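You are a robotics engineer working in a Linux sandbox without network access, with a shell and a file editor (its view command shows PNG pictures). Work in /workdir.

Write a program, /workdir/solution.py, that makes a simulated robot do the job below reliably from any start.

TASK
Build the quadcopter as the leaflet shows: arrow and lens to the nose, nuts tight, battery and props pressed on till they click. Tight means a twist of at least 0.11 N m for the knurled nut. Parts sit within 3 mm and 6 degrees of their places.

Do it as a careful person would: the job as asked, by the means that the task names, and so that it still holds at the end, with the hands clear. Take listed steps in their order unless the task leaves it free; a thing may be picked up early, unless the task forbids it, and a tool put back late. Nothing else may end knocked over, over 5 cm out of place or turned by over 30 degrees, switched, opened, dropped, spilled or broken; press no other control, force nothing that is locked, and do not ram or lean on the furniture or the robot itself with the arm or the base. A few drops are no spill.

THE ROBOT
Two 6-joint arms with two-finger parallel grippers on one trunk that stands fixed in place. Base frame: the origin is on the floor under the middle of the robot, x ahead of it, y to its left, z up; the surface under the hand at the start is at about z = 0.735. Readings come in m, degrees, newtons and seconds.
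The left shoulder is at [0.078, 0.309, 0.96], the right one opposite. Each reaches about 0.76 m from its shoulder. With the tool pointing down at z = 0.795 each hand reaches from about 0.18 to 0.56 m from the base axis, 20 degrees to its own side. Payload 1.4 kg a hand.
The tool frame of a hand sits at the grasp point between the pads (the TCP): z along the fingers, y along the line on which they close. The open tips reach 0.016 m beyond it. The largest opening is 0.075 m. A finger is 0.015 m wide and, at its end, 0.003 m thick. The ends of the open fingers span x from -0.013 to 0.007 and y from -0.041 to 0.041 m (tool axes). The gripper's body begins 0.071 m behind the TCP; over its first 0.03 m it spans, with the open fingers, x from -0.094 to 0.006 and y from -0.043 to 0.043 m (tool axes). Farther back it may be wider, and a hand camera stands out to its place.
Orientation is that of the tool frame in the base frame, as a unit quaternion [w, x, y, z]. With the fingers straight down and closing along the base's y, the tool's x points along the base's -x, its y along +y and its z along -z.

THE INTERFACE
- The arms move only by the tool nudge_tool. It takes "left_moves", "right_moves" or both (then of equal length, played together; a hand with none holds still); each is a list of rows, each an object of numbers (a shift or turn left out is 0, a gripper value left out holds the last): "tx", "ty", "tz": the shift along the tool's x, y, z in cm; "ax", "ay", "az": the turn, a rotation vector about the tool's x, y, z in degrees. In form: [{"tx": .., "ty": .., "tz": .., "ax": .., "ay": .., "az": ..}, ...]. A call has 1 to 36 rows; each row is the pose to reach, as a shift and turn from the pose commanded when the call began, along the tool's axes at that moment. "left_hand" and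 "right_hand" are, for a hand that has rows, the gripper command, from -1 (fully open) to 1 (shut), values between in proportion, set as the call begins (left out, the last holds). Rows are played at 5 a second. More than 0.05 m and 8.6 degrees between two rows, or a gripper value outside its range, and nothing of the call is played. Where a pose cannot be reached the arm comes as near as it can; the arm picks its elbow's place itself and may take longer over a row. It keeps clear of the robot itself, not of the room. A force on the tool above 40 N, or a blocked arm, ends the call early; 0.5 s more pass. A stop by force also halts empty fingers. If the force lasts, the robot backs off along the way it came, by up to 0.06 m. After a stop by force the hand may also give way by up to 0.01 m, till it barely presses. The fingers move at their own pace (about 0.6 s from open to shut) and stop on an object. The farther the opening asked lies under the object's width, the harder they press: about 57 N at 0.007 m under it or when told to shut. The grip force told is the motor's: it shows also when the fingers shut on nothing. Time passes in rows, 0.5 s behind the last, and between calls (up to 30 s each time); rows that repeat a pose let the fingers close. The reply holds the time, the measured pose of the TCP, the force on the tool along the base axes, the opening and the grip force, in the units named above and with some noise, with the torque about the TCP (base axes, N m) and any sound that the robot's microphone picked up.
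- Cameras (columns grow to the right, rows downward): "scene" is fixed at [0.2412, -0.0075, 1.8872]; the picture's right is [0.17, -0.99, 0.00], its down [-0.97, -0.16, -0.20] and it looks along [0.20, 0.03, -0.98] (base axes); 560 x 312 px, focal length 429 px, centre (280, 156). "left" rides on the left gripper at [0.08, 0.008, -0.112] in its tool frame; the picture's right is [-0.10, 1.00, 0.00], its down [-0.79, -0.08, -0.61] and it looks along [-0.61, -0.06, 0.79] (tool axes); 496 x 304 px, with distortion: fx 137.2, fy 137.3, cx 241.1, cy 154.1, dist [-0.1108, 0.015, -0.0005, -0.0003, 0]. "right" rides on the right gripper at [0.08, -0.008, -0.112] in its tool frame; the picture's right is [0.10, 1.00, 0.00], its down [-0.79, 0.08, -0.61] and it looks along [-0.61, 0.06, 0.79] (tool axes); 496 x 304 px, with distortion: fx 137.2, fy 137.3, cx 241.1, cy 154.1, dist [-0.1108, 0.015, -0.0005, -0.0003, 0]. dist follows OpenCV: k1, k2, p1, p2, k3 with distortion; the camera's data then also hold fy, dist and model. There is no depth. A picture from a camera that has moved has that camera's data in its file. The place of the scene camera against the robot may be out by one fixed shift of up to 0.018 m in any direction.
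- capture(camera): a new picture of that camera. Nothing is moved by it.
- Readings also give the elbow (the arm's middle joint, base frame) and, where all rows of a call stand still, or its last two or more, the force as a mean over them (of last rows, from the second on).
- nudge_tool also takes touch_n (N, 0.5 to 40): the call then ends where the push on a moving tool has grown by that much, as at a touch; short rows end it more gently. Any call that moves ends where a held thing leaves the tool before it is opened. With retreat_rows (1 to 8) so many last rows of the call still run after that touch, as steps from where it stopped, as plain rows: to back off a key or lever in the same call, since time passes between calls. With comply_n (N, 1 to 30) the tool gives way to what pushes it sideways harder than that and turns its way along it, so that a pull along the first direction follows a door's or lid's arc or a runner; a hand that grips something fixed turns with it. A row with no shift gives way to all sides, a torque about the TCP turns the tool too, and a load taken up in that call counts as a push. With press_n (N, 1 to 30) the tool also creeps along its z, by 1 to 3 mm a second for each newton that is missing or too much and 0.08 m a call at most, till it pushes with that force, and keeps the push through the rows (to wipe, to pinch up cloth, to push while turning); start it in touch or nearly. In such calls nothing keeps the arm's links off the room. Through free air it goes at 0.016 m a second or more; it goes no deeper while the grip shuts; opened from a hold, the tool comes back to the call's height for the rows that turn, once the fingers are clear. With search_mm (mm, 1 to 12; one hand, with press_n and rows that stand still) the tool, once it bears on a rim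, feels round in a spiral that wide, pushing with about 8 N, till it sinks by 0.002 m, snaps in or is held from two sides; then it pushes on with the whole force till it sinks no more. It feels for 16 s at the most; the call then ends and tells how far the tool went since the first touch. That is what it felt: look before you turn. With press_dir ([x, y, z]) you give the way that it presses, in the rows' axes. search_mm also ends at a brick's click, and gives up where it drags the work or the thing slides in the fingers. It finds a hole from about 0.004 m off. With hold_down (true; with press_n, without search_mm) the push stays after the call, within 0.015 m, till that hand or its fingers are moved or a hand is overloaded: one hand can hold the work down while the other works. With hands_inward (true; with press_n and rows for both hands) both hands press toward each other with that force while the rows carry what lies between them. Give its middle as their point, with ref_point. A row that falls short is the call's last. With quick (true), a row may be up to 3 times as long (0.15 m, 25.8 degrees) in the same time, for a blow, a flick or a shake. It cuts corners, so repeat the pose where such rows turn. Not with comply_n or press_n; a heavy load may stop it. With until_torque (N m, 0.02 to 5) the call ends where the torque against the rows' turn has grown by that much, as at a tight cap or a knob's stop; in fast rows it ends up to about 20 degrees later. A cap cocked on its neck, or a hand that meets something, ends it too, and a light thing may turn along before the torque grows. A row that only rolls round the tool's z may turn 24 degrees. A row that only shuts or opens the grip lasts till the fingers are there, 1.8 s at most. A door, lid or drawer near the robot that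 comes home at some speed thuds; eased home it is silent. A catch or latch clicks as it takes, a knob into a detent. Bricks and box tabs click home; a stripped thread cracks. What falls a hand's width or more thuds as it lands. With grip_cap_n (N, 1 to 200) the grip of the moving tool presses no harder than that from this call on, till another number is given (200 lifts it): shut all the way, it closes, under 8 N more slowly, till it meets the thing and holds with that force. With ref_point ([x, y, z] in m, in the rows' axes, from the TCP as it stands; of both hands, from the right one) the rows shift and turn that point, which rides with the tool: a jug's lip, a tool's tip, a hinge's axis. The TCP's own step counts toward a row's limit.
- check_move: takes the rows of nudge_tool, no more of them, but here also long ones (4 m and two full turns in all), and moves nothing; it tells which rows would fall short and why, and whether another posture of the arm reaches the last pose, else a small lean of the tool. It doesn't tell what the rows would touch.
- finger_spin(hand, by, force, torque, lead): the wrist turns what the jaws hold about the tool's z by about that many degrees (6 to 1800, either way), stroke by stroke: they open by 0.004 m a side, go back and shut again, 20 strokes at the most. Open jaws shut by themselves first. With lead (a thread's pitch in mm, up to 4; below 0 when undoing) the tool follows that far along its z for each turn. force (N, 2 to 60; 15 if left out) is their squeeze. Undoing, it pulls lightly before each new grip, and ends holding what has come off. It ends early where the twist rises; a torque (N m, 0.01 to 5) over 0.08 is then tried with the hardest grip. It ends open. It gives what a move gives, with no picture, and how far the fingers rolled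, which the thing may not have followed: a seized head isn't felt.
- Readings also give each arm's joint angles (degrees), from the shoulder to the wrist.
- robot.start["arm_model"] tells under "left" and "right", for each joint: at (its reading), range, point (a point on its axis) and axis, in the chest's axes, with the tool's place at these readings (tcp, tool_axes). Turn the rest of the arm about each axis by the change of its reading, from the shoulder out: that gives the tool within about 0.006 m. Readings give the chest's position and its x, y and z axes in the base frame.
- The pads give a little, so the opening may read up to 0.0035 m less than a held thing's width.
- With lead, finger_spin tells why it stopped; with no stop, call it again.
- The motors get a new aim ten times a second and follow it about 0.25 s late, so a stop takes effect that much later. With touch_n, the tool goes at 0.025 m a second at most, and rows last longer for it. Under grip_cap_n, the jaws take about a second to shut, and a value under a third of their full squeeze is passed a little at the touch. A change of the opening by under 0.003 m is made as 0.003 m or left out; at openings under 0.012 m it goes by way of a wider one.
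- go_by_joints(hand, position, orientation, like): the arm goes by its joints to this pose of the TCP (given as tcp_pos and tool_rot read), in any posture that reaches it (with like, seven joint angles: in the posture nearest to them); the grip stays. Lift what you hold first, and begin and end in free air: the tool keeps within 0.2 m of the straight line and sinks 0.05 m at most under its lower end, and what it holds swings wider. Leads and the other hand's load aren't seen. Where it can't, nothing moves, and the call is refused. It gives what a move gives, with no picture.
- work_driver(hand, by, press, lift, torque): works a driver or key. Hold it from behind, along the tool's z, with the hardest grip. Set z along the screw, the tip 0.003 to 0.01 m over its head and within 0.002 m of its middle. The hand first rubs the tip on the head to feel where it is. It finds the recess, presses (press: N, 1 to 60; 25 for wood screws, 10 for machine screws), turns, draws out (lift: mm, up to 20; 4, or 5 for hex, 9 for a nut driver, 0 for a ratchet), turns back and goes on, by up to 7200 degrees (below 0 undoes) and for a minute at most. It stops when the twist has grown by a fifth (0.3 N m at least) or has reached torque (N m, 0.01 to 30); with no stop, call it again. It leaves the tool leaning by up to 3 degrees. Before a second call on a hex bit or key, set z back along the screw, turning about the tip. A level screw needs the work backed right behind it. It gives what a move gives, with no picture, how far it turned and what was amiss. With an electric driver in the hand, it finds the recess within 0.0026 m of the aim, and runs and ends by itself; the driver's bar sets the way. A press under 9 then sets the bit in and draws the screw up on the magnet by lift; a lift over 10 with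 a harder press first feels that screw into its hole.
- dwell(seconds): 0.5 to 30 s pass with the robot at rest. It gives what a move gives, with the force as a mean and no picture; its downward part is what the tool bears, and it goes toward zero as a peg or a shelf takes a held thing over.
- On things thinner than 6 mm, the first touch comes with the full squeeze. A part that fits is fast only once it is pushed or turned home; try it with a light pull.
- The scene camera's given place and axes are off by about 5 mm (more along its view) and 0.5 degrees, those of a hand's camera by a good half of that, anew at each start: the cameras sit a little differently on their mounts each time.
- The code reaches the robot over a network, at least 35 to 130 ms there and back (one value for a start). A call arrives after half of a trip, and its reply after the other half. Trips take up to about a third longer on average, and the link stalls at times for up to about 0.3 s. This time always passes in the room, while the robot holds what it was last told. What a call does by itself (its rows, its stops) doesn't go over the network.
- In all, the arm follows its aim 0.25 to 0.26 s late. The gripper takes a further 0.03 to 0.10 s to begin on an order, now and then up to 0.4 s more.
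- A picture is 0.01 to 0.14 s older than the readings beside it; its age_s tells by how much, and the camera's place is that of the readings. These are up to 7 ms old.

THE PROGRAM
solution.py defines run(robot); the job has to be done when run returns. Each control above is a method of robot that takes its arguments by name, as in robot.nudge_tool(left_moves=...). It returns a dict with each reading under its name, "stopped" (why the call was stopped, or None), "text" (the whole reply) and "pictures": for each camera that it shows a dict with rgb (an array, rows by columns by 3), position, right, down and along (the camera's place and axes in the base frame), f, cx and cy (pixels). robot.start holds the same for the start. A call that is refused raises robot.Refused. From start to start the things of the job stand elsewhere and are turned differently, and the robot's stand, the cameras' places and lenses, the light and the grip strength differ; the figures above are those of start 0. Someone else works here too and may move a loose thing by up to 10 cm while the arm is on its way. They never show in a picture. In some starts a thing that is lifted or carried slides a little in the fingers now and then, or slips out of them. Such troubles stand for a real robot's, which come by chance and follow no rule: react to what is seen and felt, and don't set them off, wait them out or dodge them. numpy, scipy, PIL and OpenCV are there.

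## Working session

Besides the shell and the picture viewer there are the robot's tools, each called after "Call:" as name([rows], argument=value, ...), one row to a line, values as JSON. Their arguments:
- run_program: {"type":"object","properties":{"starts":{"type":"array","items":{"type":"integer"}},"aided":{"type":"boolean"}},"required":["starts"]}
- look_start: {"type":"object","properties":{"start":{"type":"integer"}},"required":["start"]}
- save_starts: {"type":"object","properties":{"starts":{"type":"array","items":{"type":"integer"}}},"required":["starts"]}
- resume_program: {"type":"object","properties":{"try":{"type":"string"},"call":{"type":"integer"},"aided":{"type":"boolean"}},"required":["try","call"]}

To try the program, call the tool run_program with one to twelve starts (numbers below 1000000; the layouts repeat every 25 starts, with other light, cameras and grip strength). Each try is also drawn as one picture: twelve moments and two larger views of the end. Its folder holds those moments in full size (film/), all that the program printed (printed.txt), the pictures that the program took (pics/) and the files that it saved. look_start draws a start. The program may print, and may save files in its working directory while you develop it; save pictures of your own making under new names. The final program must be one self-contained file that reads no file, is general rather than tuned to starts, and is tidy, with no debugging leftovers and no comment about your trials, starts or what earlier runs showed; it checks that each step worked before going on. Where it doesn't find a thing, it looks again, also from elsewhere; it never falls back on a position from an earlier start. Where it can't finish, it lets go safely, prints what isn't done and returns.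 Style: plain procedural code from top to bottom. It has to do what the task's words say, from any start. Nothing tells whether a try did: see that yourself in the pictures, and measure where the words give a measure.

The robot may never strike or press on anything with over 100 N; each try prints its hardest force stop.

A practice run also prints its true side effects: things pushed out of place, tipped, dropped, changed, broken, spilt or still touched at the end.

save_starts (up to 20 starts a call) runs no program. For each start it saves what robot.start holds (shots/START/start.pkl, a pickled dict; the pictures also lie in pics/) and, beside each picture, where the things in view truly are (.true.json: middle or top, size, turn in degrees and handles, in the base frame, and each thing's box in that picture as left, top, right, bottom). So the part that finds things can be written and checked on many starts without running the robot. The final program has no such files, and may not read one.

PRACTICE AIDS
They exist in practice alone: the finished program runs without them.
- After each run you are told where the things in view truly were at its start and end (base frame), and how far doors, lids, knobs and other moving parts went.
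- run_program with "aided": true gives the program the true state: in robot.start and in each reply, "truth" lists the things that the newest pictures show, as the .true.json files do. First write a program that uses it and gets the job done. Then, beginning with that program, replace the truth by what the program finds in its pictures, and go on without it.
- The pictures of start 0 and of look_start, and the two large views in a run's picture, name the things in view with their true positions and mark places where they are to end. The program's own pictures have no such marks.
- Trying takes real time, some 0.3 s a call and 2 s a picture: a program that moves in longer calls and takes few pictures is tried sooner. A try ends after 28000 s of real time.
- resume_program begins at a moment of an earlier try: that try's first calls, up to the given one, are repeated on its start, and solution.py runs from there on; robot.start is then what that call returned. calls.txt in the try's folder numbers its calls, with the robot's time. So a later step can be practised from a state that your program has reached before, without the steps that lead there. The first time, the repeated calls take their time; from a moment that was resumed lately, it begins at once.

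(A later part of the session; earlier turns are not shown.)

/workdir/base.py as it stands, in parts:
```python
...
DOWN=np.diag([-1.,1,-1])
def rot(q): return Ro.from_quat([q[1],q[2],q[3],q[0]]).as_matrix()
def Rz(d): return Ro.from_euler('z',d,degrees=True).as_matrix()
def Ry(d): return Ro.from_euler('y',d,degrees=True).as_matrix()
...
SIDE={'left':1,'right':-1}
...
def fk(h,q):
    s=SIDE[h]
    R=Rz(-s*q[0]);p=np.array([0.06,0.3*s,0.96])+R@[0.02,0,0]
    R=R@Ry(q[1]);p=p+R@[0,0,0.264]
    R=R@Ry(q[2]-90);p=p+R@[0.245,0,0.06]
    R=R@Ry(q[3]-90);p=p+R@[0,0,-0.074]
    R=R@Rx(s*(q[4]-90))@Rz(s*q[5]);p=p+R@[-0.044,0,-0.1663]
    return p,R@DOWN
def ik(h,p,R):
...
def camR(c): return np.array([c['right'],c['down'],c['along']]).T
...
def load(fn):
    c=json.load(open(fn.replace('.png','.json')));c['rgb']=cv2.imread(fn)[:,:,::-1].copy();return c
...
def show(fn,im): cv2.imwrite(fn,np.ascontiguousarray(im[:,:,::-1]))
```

View /workdir/v/a.png

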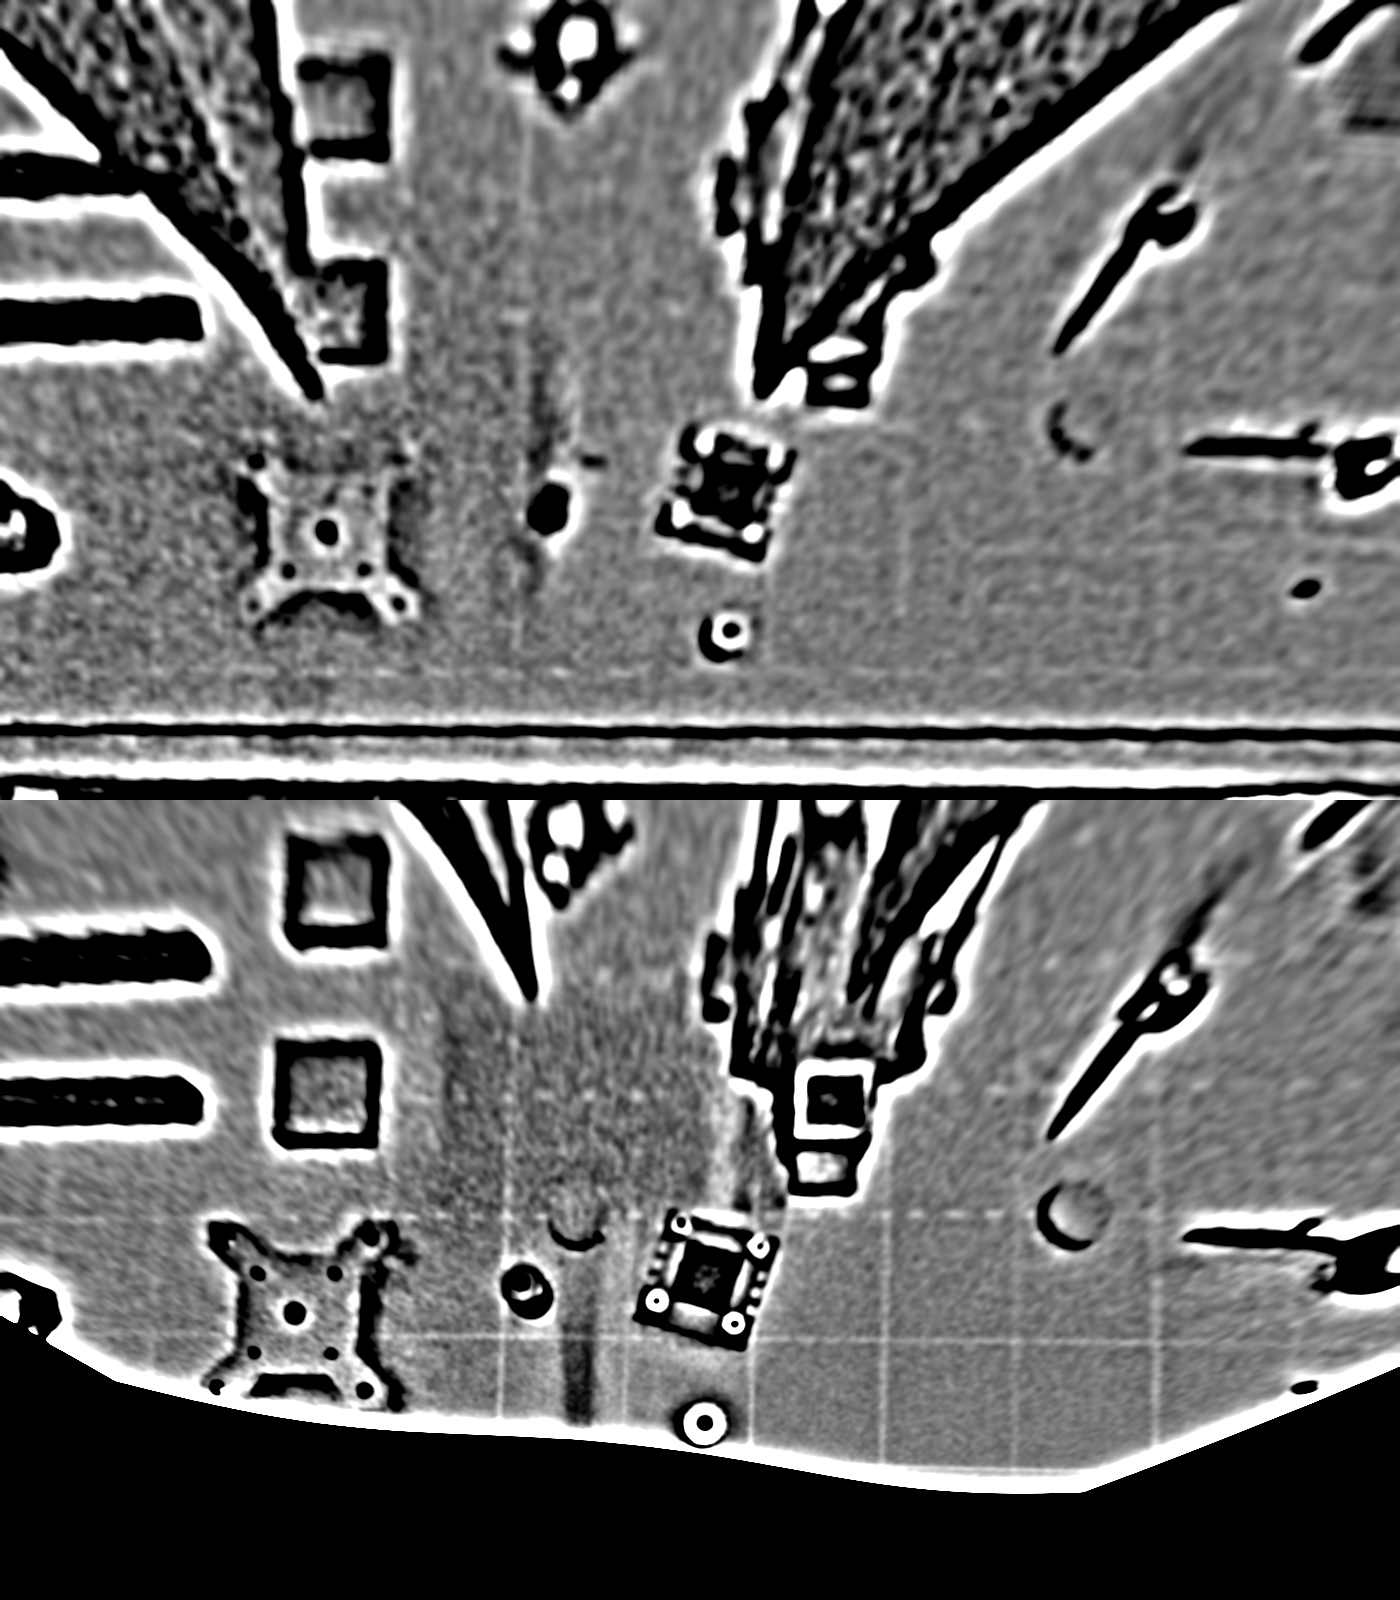

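```bash
cd /workdir; python3 - <<'E'
from base import *
ims=[]
for s in range(30):
  o=[]
  for h in('left','right'):
    c=load(f'shots/{s}/pics/000_{h}.png');g=c['rgb'].astype('f4').mean(2)
    a=np.abs(cv2.Laplacian(cv2.GaussianBlur(g,(0,0),0.6),-1));b=np.abs(cv2.Laplacian(cv2.GaussianBlur(g,(0,0),2),-1))
    n=g[262:300,225:265];n=(n-cv2.GaussianBlur(n,(0,0),2)).std()
    o+=[h,round(float(np.percentile(a,99)/np.percentile(b,99)),2),round(float(n),2),round(float(g[262:300,225:265].mean()))]
    if h=='right': ims.append(cv2.putText(c['rgb'][50:200,130:360].copy(),str(s),(3,20),0,.6,(255,255,0),2))
  print(s,*o)
show('v/a.png',np.vstack([np.hstack(ims[i:i+6]) for i in range(0,30,6)]))
E
```

```text
0 left 4.32 1.66 38 right 4.94 1.45 27
1 left 4.35 1.02 31 right 4.42 0.72 32
2 left 4.77 0.85 32 right 3.68 1.08 37
3 left 5.46 1.47 42 right 4.22 1.29 31
4 left 4.05 1.25 30 right 4.85 0.8 26
5 left 4.43 0.79 31 right 3.9 1.04 22
6 left 4.89 0.83 39 right 4.53 2.41 32
7 left 4.45 1.02 39 right 3.69 1.38 27
8 left 5.83 4.58 31 right 3.05 1.49 28
9 left 5.22 1.17 39 right 5.8 1.59 30
10 left 6.23 1.11 49 right 4.0 1.74 25
11 left 5.8 1.44 54 right 3.97 0.78 34
12 left 4.08 0.79 35 right 3.78 0.61 26
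13 left 3.36 1.95 40 right 4.64 0.79 27
14 left 4.32 1.97 43 right 4.05 0.61 27
15 left 5.42 1.08 36 right 4.3 1.72 34
16 left 3.85 0.88 36 right 3.62 2.14 27
17 left 4.94 1.18 42 right 2.85 0.68 27
18 left 4.98 0.89 40 right 4.79 2.2 40
19 left 4.15 0.77 35 right 5.82 2.25 39
20 left 4.51 1.48 29 right 3.8 0.74 29
21 left 4.43 1.01 34 right 2.91 1.78 27
22 left 4.68 2.23 46 right 4.85 2.44 37
23 left 5.01 1.97 31 right 3.96 1.07 23
24 left 4.41 1.05 49 right 3.72 1.35 43
25 left 5.27 1.98 31 right 3.17 0.81 24
26 left 4.95 12.95 50 right 4.68 1.3 34
27 left 6.19 2.0 52 right 4.3 1.16 36
28 left 5.41 0.88 35 right 6.34 0.73 35
29 left 5.17 1.06 42 right 3.1 2.34 29
```

View /workdir/v/a.png

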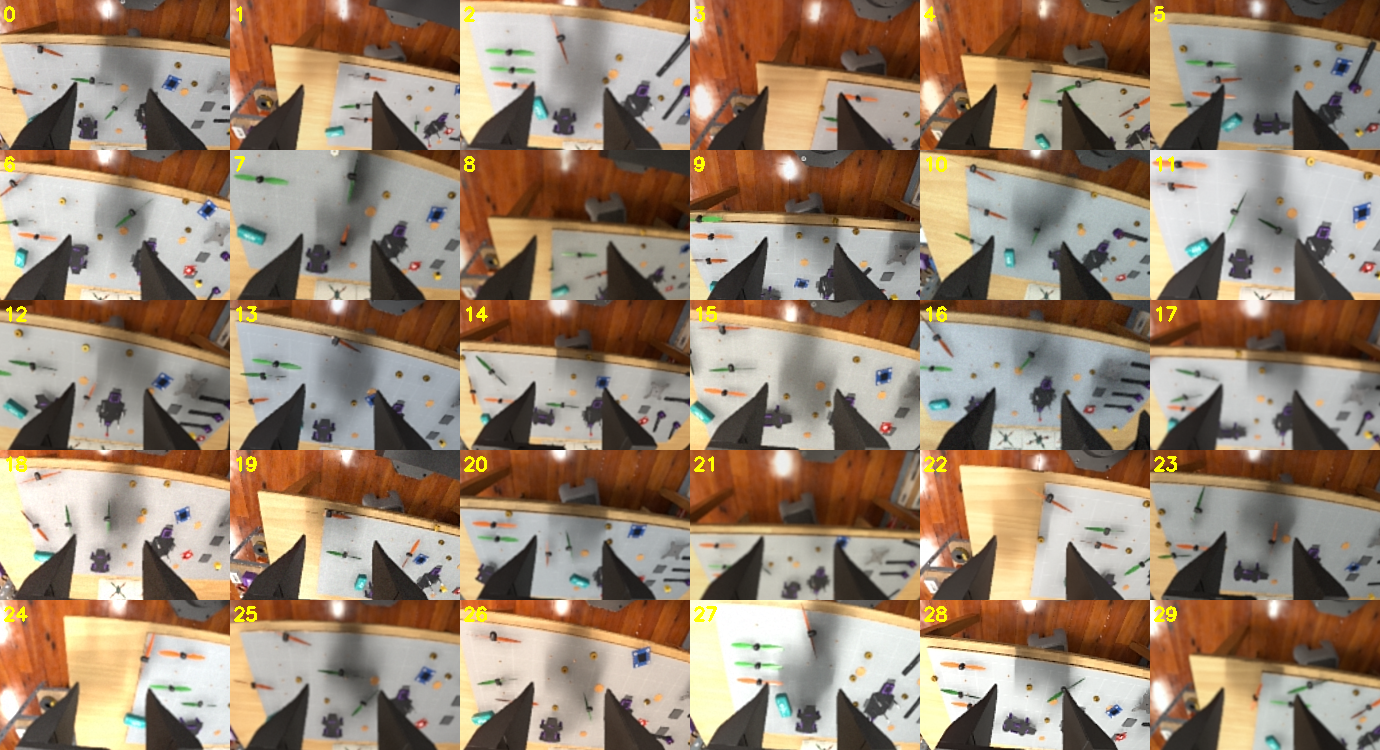

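```bash
cd /workdir; cat > ex2.py <<'E'
cmd={};LOG=[]
JI=[0,1,3,4,5,6]
CAMT={}
def init(robot):
    s=robot.start
    for h in SIDE:
        p,R=np.array(s[h+'_tcp_pos']),rot(s[h+'_tool_rot']);c=s['pictures'][h]
        CAMT[h]=(R.T@(c['position']-p),R.T@camR(c),c)
        cmd[h]=ik(h,p,R)[0]
def rows_for(h,qs):
    p0,R0=fk(h,cmd[h]);out=[]
    for q in qs:
        p,R=fk(h,q)
        out.append(dict(zip(('tx','ty','tz','ax','ay','az'),map(float,np.r_[R0.T@(p-p0)*100,Ro.from_matrix(R0.T@R).as_rotvec(degrees=True)]))))
    return out
def meas(r,h): return ik(h,r[h+'_tcp_pos'],rot(r[h+'_tool_rot']))[0]
def log(r,h,tag=''):
    LOG.append(dict(h=h,tag=tag,cmd=cmd[h].copy(),r={k:v for k,v in r.items() if k not in('pictures','text')}))
def jmove(robot,h,q,hold=1,speed=1,tag='',**kw):
    q=np.array(q,float);q0=cmd[h]
    pts=[fk(h,q0+(q-q0)*t) for t in np.linspace(0,1,7)]
    n=max(1,int(np.ceil(6*max(max(np.linalg.norm(b[0]-a[0])/0.04,np.degrees(Ro.from_matrix(a[1].T@b[1]).magnitude())/7) for a,b in zip(pts,pts[1:]))/speed)))
    qs=[q0+(q-q0)*(i+1)/n for i in range(n)]+[q]*hold
    while qs:
        part,qs=qs[:18],qs[18:]
        r=robot.nudge_tool(**{h+'_moves':rows_for(h,part)},**kw);cmd[h]=part[-1]
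        if r['stopped']: print('STOP',r['stopped']);cmd[h]=meas(r,h);break
    log(r,h,tag);return r
def line(robot,h,p,R=None,hold=1,step=0.03,tag='',**kw):
    p0,R0=fk(h,cmd[h]);R=R0 if R is None else R;p=np.array(p,float)
    w=Ro.from_matrix(R0.T@R).as_rotvec()
    n=int(max(1,np.ceil(np.linalg.norm(p-p0)/step),np.ceil(np.degrees(np.linalg.norm(w))/7)))
    qs=[ik(h,p0+(p-p0)*t,R0@Ro.from_rotvec(w*t).as_matrix())[0] for t in np.arange(1,n+1)/n];qs+=[qs[-1]]*hold
    r=robot.nudge_tool(**{h+'_moves':rows_for(h,qs)},**kw);cmd[h]=qs[-1]
    if r['stopped']: print('STOP',r['stopped']);cmd[h]=meas(r,h)
    log(r,h,tag);return r
def settle(robot,h,q,n=2):
    r=jmove(robot,h,q,speed=0.6)
    for i in range(n):
        e=q-meas(r,h)
        if abs(e).max()<0.4:break
        r=jmove(robot,h,cmd[h]+0.8*e)
    return r
def sync(robot,h,p,R):
    q=Ro.from_matrix(R).as_quat()
    r=robot.go_by_joints(hand=h,position=list(map(float,p)),orientation=[float(q[i]) for i in(3,0,1,2)])
    cmd[h]=ik(h,p,R)[0];log(r,h,'sync');return r
def radial(h,p,tilt,roll=0,daz=0):
    az=np.degrees(np.arctan2(p[1]-0.3*SIDE[h],p[0]-0.06))+daz
    return Rz(az)@Ry(-tilt)@Rz(roll)@DOWN
HULL=np.array([[x,y,z] for y in(-.043,.043) for x,z in((.007,.016),(-.013,.016),(0.006,-.03),(-.05,-.03),(.006,-.071),(-.094,-.071),(-.094,-.1),(.006,-.1))]+[[.08+a,b,-.112+c] for a,c in((.02,0),(-.02,0),(0,.02),(0,-.02)) for b in(-.025,.025)]+[[-.044+.035*np.cos(a),.035*np.sin(a),z] for a in np.arange(6)*1.047 for z in(-.12,-.2)])
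def view(h,P,dist,az,el,floor):
    P=np.array(P);C=P+dist*np.array([np.cos(np.radians(el))*np.cos(np.radians(az)),np.cos(np.radians(el))*np.sin(np.radians(az)),np.sin(np.radians(el))])
    t,Rc,c=CAMT[h];best=None
    for tilt in range(0,95,10):
      for daz in range(-80,81,20):
        for roll in range(-120,121,20):
            R=radial(h,P,tilt,roll,daz);p=C-R@t
            X=(R@Rc).T@(P-C);u,v=X[:2]/max(X[2],1e-6)
            if X[2]<0 or abs(u)>1.4 or v<-1.0 or v>max(-0.25,abs(u)-0.9): continue
            H=p+HULL@R.T
            if (H[:,2]<floor(H)).any():continue
            cost=u*u*0.5+(v+0.5)**2+0.001*tilt+0.001*abs(roll)
            if best and cost>best[0]:continue
            q,m,sl=ik(h,p,R)
            if m<5 or sl<0.004:continue
            best=(cost,q)
    return best and best[1]
def raised(h,q,dz):
    p,R=fk(h,q)
    for k in np.arange(0,0.2,0.01):
        d=np.array([p[0]-0.06,p[1]-0.3*SIDE[h],0]);d/=np.linalg.norm(d)
        q2,m,sl=ik(h,p+[0,0,dz]-k*d,R)
        if m>1 and sl>0.003:return q2
    return q-[0,15,0,0,0,0]
def visit(robot,h,q,tag):
    jmove(robot,h,raised(h,cmd[h],0.09),hold=0);jmove(robot,h,raised(h,q,0.09),hold=0)
    r=settle(robot,h,q);c=robot.capture(camera=h)['pictures'][h];LOG[-1]['pic']=c;LOG[-1]['tag']=tag
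E
cat base.py ex2.py > solution.py; cat >> solution.py <<'E'
import os,time
def run(robot):
    init(robot);t0=time.time()
    print(os.getcwd(),os.cpu_count())
    for h,p in(('right',[0.42,-0.2,0.85]),('left',[0.56,0.25,0.85])):
        r=sync(robot,h,p,radial(h,p,20 if h=='right' else 30));print(r['text'][:0],meas(r,h)-cmd[h])
        q0=cmd[h].copy()
        seq=list(np.arange(0,4.1,0.4))+list(np.arange(3.6,-4.1,-0.4))+list(np.arange(-3.8,0.1,0.2))
        for i,a in enumerate(seq):
            jmove(robot,h,q0+a*np.array([1,-1,1,1,1,1]),hold=0,tag='hy')
            if i%4==0: LOG[-1]['pic']=robot.capture(camera=h)['pictures'][h]
        for i in range(3): log(robot.dwell(seconds=2),h,'dw')
    print(time.time()-t0)
    # grippers
    p=np.array([0.45,-0.04,0.9]);settle(robot,'right',ik('right',p,radial('right',p,10,0))[0])
    pickle.dump(LOG,open('log.pkl','wb'))
    F=np.array([0.577,0.08,0.76])
    def floor(H):
        f=np.where(np.hypot(H[:,0]-F[0],H[:,1]-F[1])<0.09,0.815,0.79)
        return np.where(H[:,0]>0.77,0.77+(H[:,0]-0.74)*2.2,f)
    settle(robot,'right',ik('right',[0.3,-0.4,0.95],radial('right',[0.3,-0.4],10,0))[0])
    jobs=[('left','frame',F,d,az,el) for d,az,el in((.1,180,80),(.085,180,50),(.1,135,30),(.09,90,45),(.1,90,75),(.1,225,45),(.12,180,25),(.11,45,60))]
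    jobs+=[('left','clamp',[0.435,0.28,0.757],d,az,el) for d,az,el in((.075,180,75),(.09,180,35),(.09,90,35))]
    jobs+=[('left','arm',[0.529,0.405,0.755],d,az,el) for d,az,el in((.1,180,75),(.08,180,40),(.11,-90,35),(.11,90,35))]
    jobs+=[('left','red',[0.605,0.289,0.756],d,az,el) for d,az,el in((.07,180,70),(.08,180,40))]
    jobs+=[('left','blue',[0.485,0.19,0.753],d,az,el) for d,az,el in((.07,180,70),(.08,180,40))]
    jobs+=[('left','cam',[0.591,0.459,0.758],d,az,el) for d,az,el in((.07,180,70),(.08,180,40),(.08,100,40))]
    for h,tag,P,d,az,el in jobs:
        for k in np.arange(0,0.06,0.012):
            q=view(h,P,d+k,az,el,floor)
            if q is not None:break
        print(tag,d+k,az,el,q)
        if q is not None: visit(robot,h,q,tag)
    jmove(robot,'left',raised('left',cmd['left'],0.1));jmove(robot,'left',ik('left',[0.3,0.4,0.95],DOWN)[0])
    jobs=[('right','deck',[0.593,-0.105,0.775],d,az,el) for d,az,el in((.1,180,75),(.1,180,40),(.11,-90,30),(.12,180,18),(.1,225,45),(.11,135,35))]
    jobs+=[('right','batt',[0.613,-0.238,0.765],d,az,el) for d,az,el in((.09,180,70),(.09,-110,30),(.1,170,25))]
    jobs+=[('right','prop',[0.497,-0.297,0.754],d,az,el) for d,az,el in((.07,180,75),(.08,180,35),(.08,0,55))]
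    jobs+=[('right','prop',[0.4,-0.275,0.757],d,az,el) for d,az,el in((.07,180,75),(.08,180,35),(.08,90,35))]
    jobs+=[('right','nut',[0.449,-0.368,0.753],d,az,el) for d,az,el in((.06,180,75),(.07,180,40))]
    for h,tag,P,d,az,el in jobs:
        for k in np.arange(0,0.06,0.012):
            q=view(h,P,d+k,az,el,lambda H:np.maximum(floor(H),np.where(np.hypot(H[:,0]-.6,H[:,1]+.15)<0.12,0.8,0)))
            if q is not None:break
        print(tag,d+k,az,el,q)
        if q is not None: visit(robot,h,q,tag)
    jmove(robot,'right',raised('right',cmd['right'],0.1))
    pickle.dump(LOG,open('log.pkl','wb'));print(time.time()-t0)
E
```

```text
(no output)
```

Call:
run_program(starts=[28], aided=true)

```text
start 28: the program ran to its end; ended at 400 s after 332 calls; force stops 0; side effects: none; picture: runs/006_start28/film.png
truly, at the start (base frame, m): motor arm middle [0.373, 0.47, 0.762], turned -96.0 degrees; motor arm middle [0.458, 0.55, 0.762], turned -82.0 degrees; motor arm middle [0.529, 0.405, 0.762], turned 90.0 degrees; motor arm middle [0.622, 0.536, 0.761], turned 169.0 degrees; arm clamp plate middle [0.435, 0.28, 0.757], turned -90.0 degrees; motor driver board middle [0.485, 0.19, 0.753], turned 149.0 degrees; autopilot board middle [0.605, 0.289, 0.756], turned 118.0 degrees; nose camera middle [0.591, 0.459, 0.758], turned 74.0 degrees; top deck middle [0.593, -0.105, 0.766], turned 168.0 degrees; knurled nut middle [0.449, -0.368, 0.753], turned -106.0 degrees; knurled nut middle [0.439, -0.093, 0.753], turned -116.0 degrees; clip-in battery middle [0.613, -0.238, 0.761], turned 152.0 degrees; orange push-on prop middle [0.4, -0.275, 0.757], turned -90.0 degrees; green push-on prop middle [0.497, -0.297, 0.754], turned 83.0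 degrees; orange push-on prop middle [0.538, -0.275, 0.757], turned -90.0 degrees; green push-on prop middle [0.43, 0.003, 0.754], turned -41.0 degrees
truly, at the end (base frame, m): motor arm middle [0.373, 0.47, 0.762], turned -96.0 degrees; motor arm middle [0.458, 0.55, 0.762], turned -82.0 degrees; motor arm middle [0.529, 0.405, 0.762], turned 90.0 degrees; motor arm middle [0.622, 0.536, 0.761], turned 169.0 degrees; arm clamp plate middle [0.435, 0.28, 0.757], turned -90.0 degrees; motor driver board middle [0.485, 0.19, 0.753], turned 149.0 degrees; autopilot board middle [0.605, 0.289, 0.756], turned 118.0 degrees; nose camera middle [0.591, 0.459, 0.758], turned 74.0 degrees; top deck middle [0.593, -0.105, 0.766], turned 168.0 degrees; knurled nut middle [0.439, -0.093, 0.753], turned -116.0 degrees; clip-in battery middle [0.613, -0.238, 0.761], turned 152.0 degrees; green push-on prop middle [0.497, -0.297, 0.754], turned 83.0 degrees; orange push-on prop middle [0.538, -0.275, 0.757], turned -90.0 degrees; green push-on prop middle [0.43, 0.003, 0.754], turned -41.0 degrees; carbon arm middle [0.299, 0.784, 0.952], turned 3.0 degrees
80 50 [ 14.1386  47.9811  99.4852 -37.2416  81.6288  56.9298]
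frame 0.112 135 30 [ 14.7676  49.402   90.1542 -19.2953  82.8324  15.8364]
frame 0.126 90 45 [ 18.2476  63.5538  47.5273  42.0178  46.1193 -53.7979]
frame 0.124 90 75 [ 31.2782  52.4461  78.6593  -0.5046  81.0078 -67.6305]
frame 0.112 225 45 [ 25.3518  57.3787 113.8765 -81.2552 132.3005  80.    ]
frame 0.12 180 25 [ 29.805   45.0149 101.9547 -34.7936 115.0247   9.7828]
frame 0.14600000000000002 45 60 [ 21.8     55.9612  59.9943  34.2234  47.8078 -89.5208]
clamp 0.123 180 75 None
clamp 0.09 180 35 [  5.3418  24.3605 140.108  -44.4487  91.9821   1.1449]
clamp 0.09 90 35 [ -5.9809  35.089  107.621   35.617   30.0141 -88.0681]
arm 0.136 180 75 [-12.512   68.9219  35.9442  55.134   90.0367   0.1009]
arm 0.092 180 40 [-23.1126  46.2017 102.6139 -29.0405  43.5295  17.4711]
arm 0.11 -90 35 [ -6.314   55.2544  68.9828  51.3713 139.8583  84.2633]
arm 0.11 90 35 [-18.3013  60.9006  58.0864  55.8857  40.1934 -83.3003]
red 0.11800000000000001 180 70 None
red 0.092 180 40 [-11.9831  58.3395  94.3546 -50.8025  57.4271  53.532 ]
blue 0.11800000000000001 180 70 None
blue 0.10400000000000001 180 40 [ 14.8847  33.3712 114.4742 -10.0823 119.7503  28.6586]
cam 0.11800000000000001 180 70 None
cam 0.092 180 40 [-16.5851  55.6235  74.5753   1.5493  74.8741 -13.1096]
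cam 0.092 100 40 [ -22.4842   65.7907   49.8423   57.1625   30.2636 -101.6736]
deck 0.124 180 75 [ 34.7854  66.9163  57.151    1.008  119.5306 -60.9098]
deck 0.1 180 40 [ 22.3846  57.2735  65.6758   9.2543 106.8908  14.7612]
deck 0.11 -90 30 [ 14.6786  68.47    42.0655  43.0928  45.8445 -54.5598]
deck 0.12 180 18 [ 25.1496  47.5588  92.9136 -17.9624 111.5149  13.1557]
deck 0.1 225 45 [ 23.3037  52.8211  74.8608   3.5517  77.2144 -30.9771]
deck 0.11 135 35 [ 25.5173  74.0118  29.1789  50.4423 134.1579  54.5665]
batt 0.11399999999999999 180 70 [-6.4706 63.1362 66.9074 -5.5397 61.9662 62.0962]
batt 0.09 -110 30 [  0.6682  58.9112  65.8805  19.7586  37.8633 -47.9552]
batt 0.112 170 25 [  5.6477  43.9642 105.5093 -39.4719  89.2959  19.7437]
prop 0.11800000000000001 180 75 None
prop 0.092 180 35 [  1.7989  32.7393 124.5223 -37.2541  91.2173   0.7029]
prop 0.128 0 55 None
prop 0.11800000000000001 180 75 None
prop 0.092 180 35 [  7.1104  19.2493 148.6192 -47.8366  92.5156   1.4535]
prop 0.092 90 35 [ 14.0048  33.9231 109.1423  36.5872 149.9994  89.5988]
nut 0.108 180 75 None
nut 0.094 180 40 [-28.2242  45.0342 125.1291 -61.6095  33.0743  44.2911]
267.6606719493866
```

```bash
cd /workdir; ls runs/*28; head -5 runs/*28/printed.txt
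```

```text
calls.txt
film
film.png
log.pkl
pics
printed.txt
solution.py
/workdir/runs/006_start28 2
 [-0.165   0.2339 -0.8106  4.1882  0.1762  2.8068]
 [ 0.0779 -0.0305  1.2065  4.1764  0.0032  1.2113]
70.30168199539185
frame 0.136 180 80 [11.756  70.8718 42.5295 21.0777 66.5517 58.657 ]
```

```bash
cd /workdir; cat > plot.py <<'E'
import numpy as np,cv2
COL=[(200,0,0),(0,140,0),(0,0,220),(0,160,200),(180,0,180),(90,90,90)]
def plot(series,w=420,h=300,title='',lines=True):
    im=np.full((h,w,3),255,'u1')
    X=np.concatenate([np.array(s[0],float) for s in series]);Y=np.concatenate([np.array(s[1],float) for s in series])
    x0,x1,y0,y1=X.min(),X.max()+1e-9,Y.min(),Y.max()+1e-9
    f=lambda x,y:(int(45+(x-x0)/(x1-x0)*(w-55)),int(h-20-(y-y0)/(y1-y0)*(h-40)))
    for t in np.linspace(0,1,5):
        y=y0+(y1-y0)*t;cv2.line(im,f(x0,y),f(x1,y),(225,)*3);cv2.putText(im,'%.3g'%y,(0,f(x0,y)[1]),0,.38,(0,0,0))
        x=x0+(x1-x0)*t;cv2.putText(im,'%.3g'%x,(f(x,y0)[0]-15,h-5),0,.38,(0,0,0))
    for k,(x,y) in enumerate(series):
        P=[f(a,b) for a,b in zip(x,y)]
        if lines: cv2.polylines(im,[np.array(P)],False,COL[k%6],1,16)
        for p in P:cv2.circle(im,p,2,COL[k%6],-1)
    cv2.putText(im,title,(50,14),0,.5,(0,0,0));return im
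def grid(ims,n):
    ims=list(ims)
    while len(ims)%n: ims.append(np.zeros_like(ims[0]))
    return np.vstack([np.hstack(ims[i:i+n]) for i in range(0,len(ims),n)])
E
python3 - <<'E'
from base import *
from plot import *
L=pickle.load(open('runs/006_start28/log.pkl','rb'))
def meas(r,h): return ik(h,r[h+'_tcp_pos'],rot(r[h+'_tool_rot']))[0]
ims=[]
for j in range(6):
    S=[]
    for h in('right','left'):
        l=[e for e in L if e['h']==h and e['tag'] in('hy','dw')]
        c=np.array([e['cmd'] for e in l]);m=np.array([meas(e['r'],h) for e in l])
        S.append((c[:,j]-c[0,j],m[:,j]-c[0,j]))
    ims.append(plot(S,title=f'j{j}',h=380))
cv2.imwrite('v/a.png',grid(ims,3))
E
```

```text
(no output)
```

View /workdir/v/a.png

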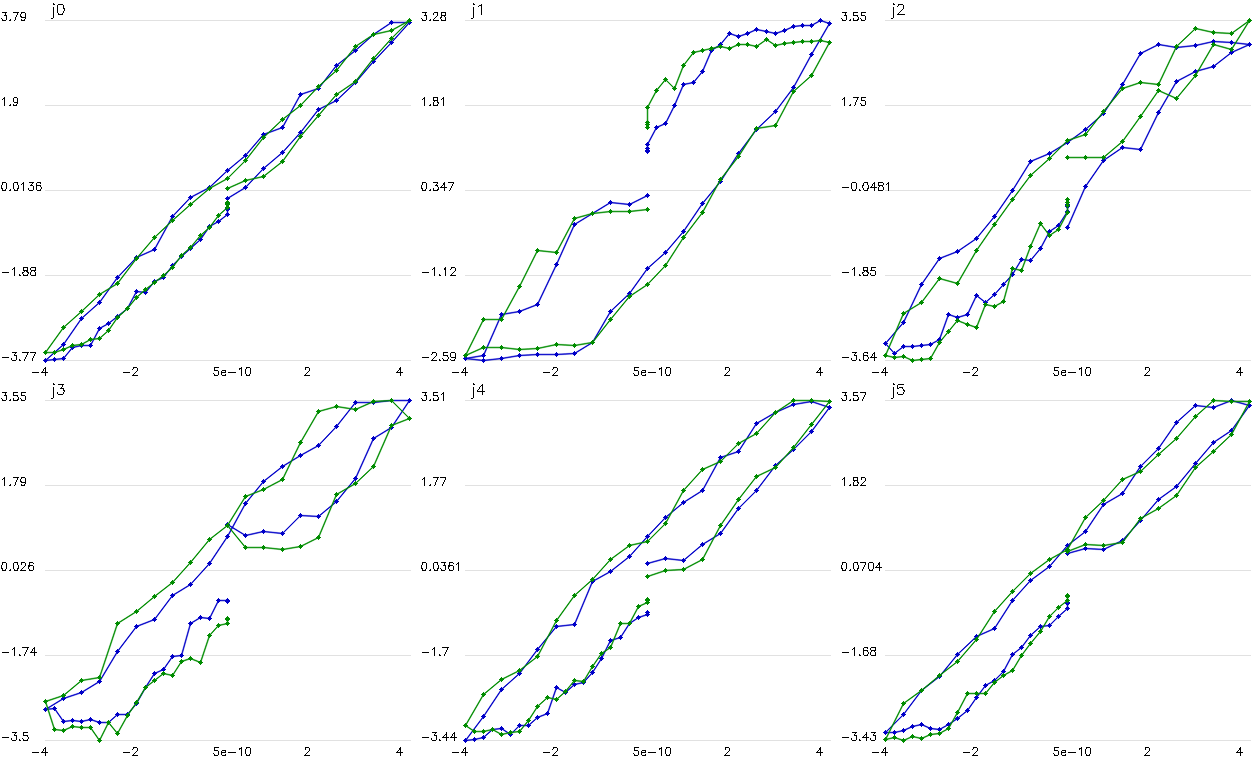

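```bash
cd /workdir; python3 - <<'E'
from base import *
from plot import *
np.set_printoptions(precision=2)
L=pickle.load(open('runs/006_start28/log.pkl','rb'))
l=[e for e in L if e['h']=='right' and e['tag'] in('hy','dw','sync')][:57]
for e in l:
    q=np.array(e['r']['right_joint angles'])[[0,1,3,4,5,6]]
    print(e['r']['time_s'],round(e['cmd'][0]-l[0]['cmd'][0],1),q-l[0]['cmd'],q-e['cmd'],e['r']['right_wrist_force'])
ims=[]
for i,e in enumerate([e for e in L if 'pic' in e and e['tag']!='hy']):
    im=e['pic']['rgb'][0:170][::-1,::-1].copy();cv2.putText(im,f"{i} {e['tag']}",(3,20),0,.6,(255,255,0),2);ims.append(im)
show('v/a.png',grid(ims,3))
E
```

```text
1.1 0.0 [-0.12  0.26 -0.78  4.22  0.2   2.8 ] [-0.12  0.26 -0.78  4.22  0.2   2.8 ] [0.4, 0.5, 0.4]
1.9 0.0 [-0.22  0.26 -0.78  1.02  0.2   0.5 ] [-0.22  0.26 -0.78  1.02  0.2   0.5 ] [0.5, -0.4, 1.2]
3.0 0.4 [-0.02  0.16 -0.08  0.82  0.2   0.5 ] [-0.42  0.56 -0.48  0.42 -0.2   0.1 ] [1.9, -0.9, 0.6]
3.9 0.8 [0.48 0.16 0.62 0.82 0.3  0.5 ] [-0.32  0.96 -0.18  0.02 -0.5  -0.3 ] [1.6, 0.9, -0.7]
4.7 1.2 [ 0.78 -0.04  0.82  0.82  0.5   0.7 ] [-0.42  1.16 -0.38 -0.38 -0.7  -0.5 ] [1.7, -0.1, -0.3]
5.6 1.6 [ 1.28 -0.24  0.92  1.12  0.9   1.1 ] [-0.32  1.36 -0.68 -0.48 -0.7  -0.5 ] [2.1, -0.1, -0.6]
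6.7 2.0 [ 1.78 -0.94  1.62  1.22  1.3   1.5 ] [-0.22  1.06 -0.38 -0.78 -0.7  -0.5 ] [1.1, 0.2, -0.9]
7.6 2.4 [ 1.98 -1.64  2.22  1.42  1.7   1.7 ] [-0.42  0.76 -0.18 -0.98 -0.7  -0.7 ] [1.3, 0.2, -0.6]
8.5 2.8 [ 2.38 -1.74  2.52  1.82  2.1   2.2 ] [-0.42  1.06 -0.28 -0.98 -0.7  -0.6 ] [2.1, 0.7, 0.2]
9.4 3.2 [ 2.88 -1.84  2.52  2.82  2.5   2.7 ] [-0.32  1.36 -0.68 -0.38 -0.7  -0.5 ] [1.4, 1.1, -0.5]
10.4 3.6 [ 3.28 -2.54  2.82  3.02  2.9   3.  ] [-0.32  1.06 -0.78 -0.58 -0.7  -0.6 ] [1.4, 1.6, -0.4]
11.2 4.0 [ 3.68 -2.54  3.02  3.52  3.3   3.4 ] [-0.32  1.46 -0.98 -0.48 -0.7  -0.6 ] [1.7, 0.2, 0.6]
12.1 3.6 [ 3.68 -2.54  3.02  3.62  3.4   3.5 ] [ 0.08  1.06 -0.58  0.02 -0.2  -0.1 ] [1.2, 0.3, -1.0]
12.9 3.2 [ 3.38 -2.54  3.02  3.62  3.3   3.5 ] [ 0.18  0.66 -0.18  0.42  0.1   0.3 ] [0.5, 0.7, -0.4]
13.9 2.8 [ 3.08 -2.44  3.02  3.62  3.3   3.4 ] [0.28 0.36 0.22 0.82 0.5  0.6 ] [-0.6, 0.0, 0.1]
14.8 2.4 [ 2.78 -2.44  2.92  3.02  3.    3.1 ] [ 0.38 -0.04  0.52  0.62  0.6   0.7 ] [0.0, 1.0, -0.3]
15.6 2.0 [ 2.28 -2.44  2.92  2.72  2.5   2.6 ] [ 0.28 -0.44  0.92  0.72  0.5   0.6 ] [-1.4, -0.2, -0.1]
16.4 1.6 [ 2.08 -2.44  2.72  2.52  2.3   2.2 ] [ 0.48 -0.84  1.12  0.92  0.7   0.6 ] [-0.9, -0.1, -0.2]
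17.4 1.2 [ 1.38 -2.34  2.22  2.12  1.7   1.7 ] [ 0.18 -1.14  1.02  0.92  0.5   0.5 ] [-1.4, -0.8, -0.4]
18.3 0.8 [ 1.28 -1.74  1.52  1.92  1.4   1.4 ] [ 0.48 -0.94  0.72  1.12  0.6   0.6 ] [-1.2, -0.3, -0.5]
19.2 0.4 [ 0.78 -1.34  1.12  1.52  1.1   0.8 ] [ 0.38 -0.94  0.72  1.12  0.7   0.4 ] [-1.4, 0.0, 0.7]
20.1 0.0 [ 0.48 -1.04  1.02  0.72  0.7   0.5 ] [ 0.48 -1.04  1.02  0.72  0.7   0.5 ] [-1.5, 0.1, 0.0]
21.1 -0.4 [ 0.08 -0.74  0.72  0.22  0.4   0.1 ] [ 0.48 -1.14  1.12  0.62  0.8   0.5 ] [-2.3, -0.1, -0.1]
22.0 -0.8 [-0.12 -0.34  0.52 -0.28  0.1  -0.1 ] [ 0.68 -1.14  1.32  0.52  0.9   0.7 ] [-1.7, -0.9, -0.6]
22.8 -1.2 [-0.62  0.06  0.02 -0.58 -0.2  -0.5 ] [ 0.58 -1.14  1.22  0.62  1.    0.7 ] [-2.0, 0.3, 0.0]
23.6 -1.6 [-1.22  0.46 -0.48 -1.18 -1.   -1.1 ] [ 0.38 -1.14  1.12  0.42  0.6   0.5 ] [-0.3, 0.7, -0.4]
24.7 -2.0 [-1.52  0.96 -0.98 -1.28 -1.2  -1.3 ] [ 0.48 -1.04  1.02  0.72  0.8   0.7 ] [-1.5, 0.2, 0.7]
25.6 -2.4 [-1.92  1.36 -1.38 -1.68 -1.6  -1.7 ] [ 0.48 -1.04  1.02  0.72  0.8   0.7 ] [-1.1, 0.0, -0.7]
26.5 -2.8 [-2.52  1.76 -1.48 -2.28 -2.1  -2.1 ] [ 0.28 -1.04  1.32  0.52  0.7   0.7 ] [-1.7, -0.4, -0.9]
27.3 -3.2 [-2.92  2.06 -2.08 -2.48 -2.5  -2.5 ] [ 0.28 -1.14  1.12  0.72  0.7   0.7 ] [-1.3, -0.3, 0.5]
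28.3 -3.6 [-3.32  2.66 -2.88 -2.58 -2.9  -2.9 ] [ 0.28 -0.94  0.72  1.02  0.7   0.7 ] [-1.6, -0.4, 0.3]
29.1 -4.0 [-3.72  3.16 -3.28 -2.88 -3.3  -3.2 ] [ 0.28 -0.84  0.72  1.12  0.7   0.8 ] [-2.0, 0.0, -0.2]
30.0 -3.8 [-3.72  3.16 -3.38 -2.88 -3.4  -3.2 ] [ 0.08 -0.64  0.42  0.92  0.4   0.6 ] [-2.1, 0.0, -0.2]
30.8 -3.6 [-3.72  3.16 -3.38 -2.98 -3.3  -3.2 ] [-0.12 -0.44  0.22  0.62  0.3   0.4 ] [-0.3, 0.2, 0.5]
31.8 -3.4 [-3.52  3.16 -3.38 -2.98 -3.3  -3.2 ] [-0.12 -0.24  0.02  0.42  0.1   0.2 ] [-0.5, -1.0, 0.7]
32.7 -3.2 [-3.42  3.16 -3.38 -2.98 -3.3  -3.2 ] [-0.22 -0.04 -0.18  0.22 -0.1  -0.  ] [0.1, 0.9, 0.8]
33.5 -3.0 [-3.42  3.16 -3.38 -2.98 -3.3  -3.2 ] [-0.42  0.16 -0.38  0.02 -0.3  -0.2 ] [1.1, -0.6, 0.7]
34.4 -2.8 [-3.12  3.16 -3.38 -2.98 -3.2  -3.1 ] [-0.32  0.36 -0.58 -0.18 -0.4  -0.3 ] [2.2, 0.4, 0.1]
35.4 -2.6 [-2.92  3.06 -2.68 -2.98 -3.1  -3.1 ] [-0.32  0.46 -0.08 -0.38 -0.5  -0.5 ] [0.6, 0.4, -0.3]
36.2 -2.4 [-2.82  3.06 -2.68 -2.98 -2.9  -2.9 ] [-0.42  0.66 -0.28 -0.58 -0.5  -0.5 ] [1.0, -0.3, -0.4]
37.1 -2.2 [-2.62  3.06 -2.68 -2.98 -2.9  -2.7 ] [-0.42  0.86 -0.48 -0.78 -0.7  -0.5 ] [1.9, 0.2, -0.6]
37.9 -2.0 [-2.32  3.06 -2.38 -2.68 -2.5  -2.6 ] [-0.32  1.06 -0.38 -0.68 -0.5  -0.6 ] [1.2, -0.2, -0.5]
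38.9 -1.8 [-2.32  3.06 -2.38 -2.58 -2.5  -2.4 ] [-0.52  1.26 -0.58 -0.78 -0.7  -0.6 ] [2.7, 0.0, 0.6]
39.8 -1.6 [-2.02  2.86 -2.28 -2.08 -2.3  -2.1 ] [-0.42  1.26 -0.68 -0.48 -0.7  -0.5 ] [1.5, 0.3, 0.4]
40.6 -1.4 [-1.92  2.66 -1.98 -2.08 -2.3  -2.  ] [-0.52  1.26 -0.58 -0.68 -0.9  -0.6 ] [2.3, 0.2, -0.8]
41.5 -1.2 [-1.72  2.36 -1.88 -1.78 -2.1  -1.7 ] [-0.52  1.16 -0.68 -0.58 -0.9  -0.5 ] [1.7, -0.4, -0.6]
42.5 -1.0 [-1.42  2.16 -1.58 -1.68 -1.7  -1.5 ] [-0.42  1.16 -0.58 -0.68 -0.7  -0.5 ] [0.5, -0.1, -1.2]
43.3 -0.8 [-1.32  2.16 -1.48 -1.08 -1.4  -1.2 ] [-0.52  1.36 -0.68 -0.28 -0.6  -0.4 ] [2.1, -0.9, -0.4]
44.1 -0.6 [-1.02  1.76 -1.18 -1.08 -1.3  -1.1 ] [-0.42  1.16 -0.58 -0.48 -0.7  -0.5 ] [1.7, 0.5, 0.4]
45.0 -0.4 [-0.82  1.46 -0.88 -1.08 -1.1  -1.1 ] [-0.42  1.06 -0.48 -0.68 -0.7  -0.7 ] [1.8, -0.7, -0.6]
46.0 -0.2 [-0.72  1.36 -0.78 -0.68 -0.9  -0.9 ] [-0.52  1.16 -0.58 -0.48 -0.7  -0.7 ] [1.2, -0.3, -0.3]
46.8 0.0 [-0.52  1.16 -0.48 -0.68 -0.9  -0.7 ] [-0.52  1.16 -0.48 -0.68 -0.9  -0.7 ] [1.7, -0.5, -0.7]
49.5 0.0 [-0.42  1.06 -0.48 -0.68 -0.8  -0.6 ] [-0.42  1.06 -0.48 -0.68 -0.8  -0.6 ] [1.2, -0.3, -0.5]
52.1 0.0 [-0.42  1.06 -0.38 -0.58 -0.8  -0.6 ] [-0.42  1.06 -0.38 -0.58 -0.8  -0.6 ] [0.9, -0.3, -0.8]
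54.7 0.0 [-0.32  1.06 -0.38 -0.58 -0.8  -0.6 ] [-0.32  1.06 -0.38 -0.58 -0.8  -0.6 ] [2.1, 0.5, -1.2]
```

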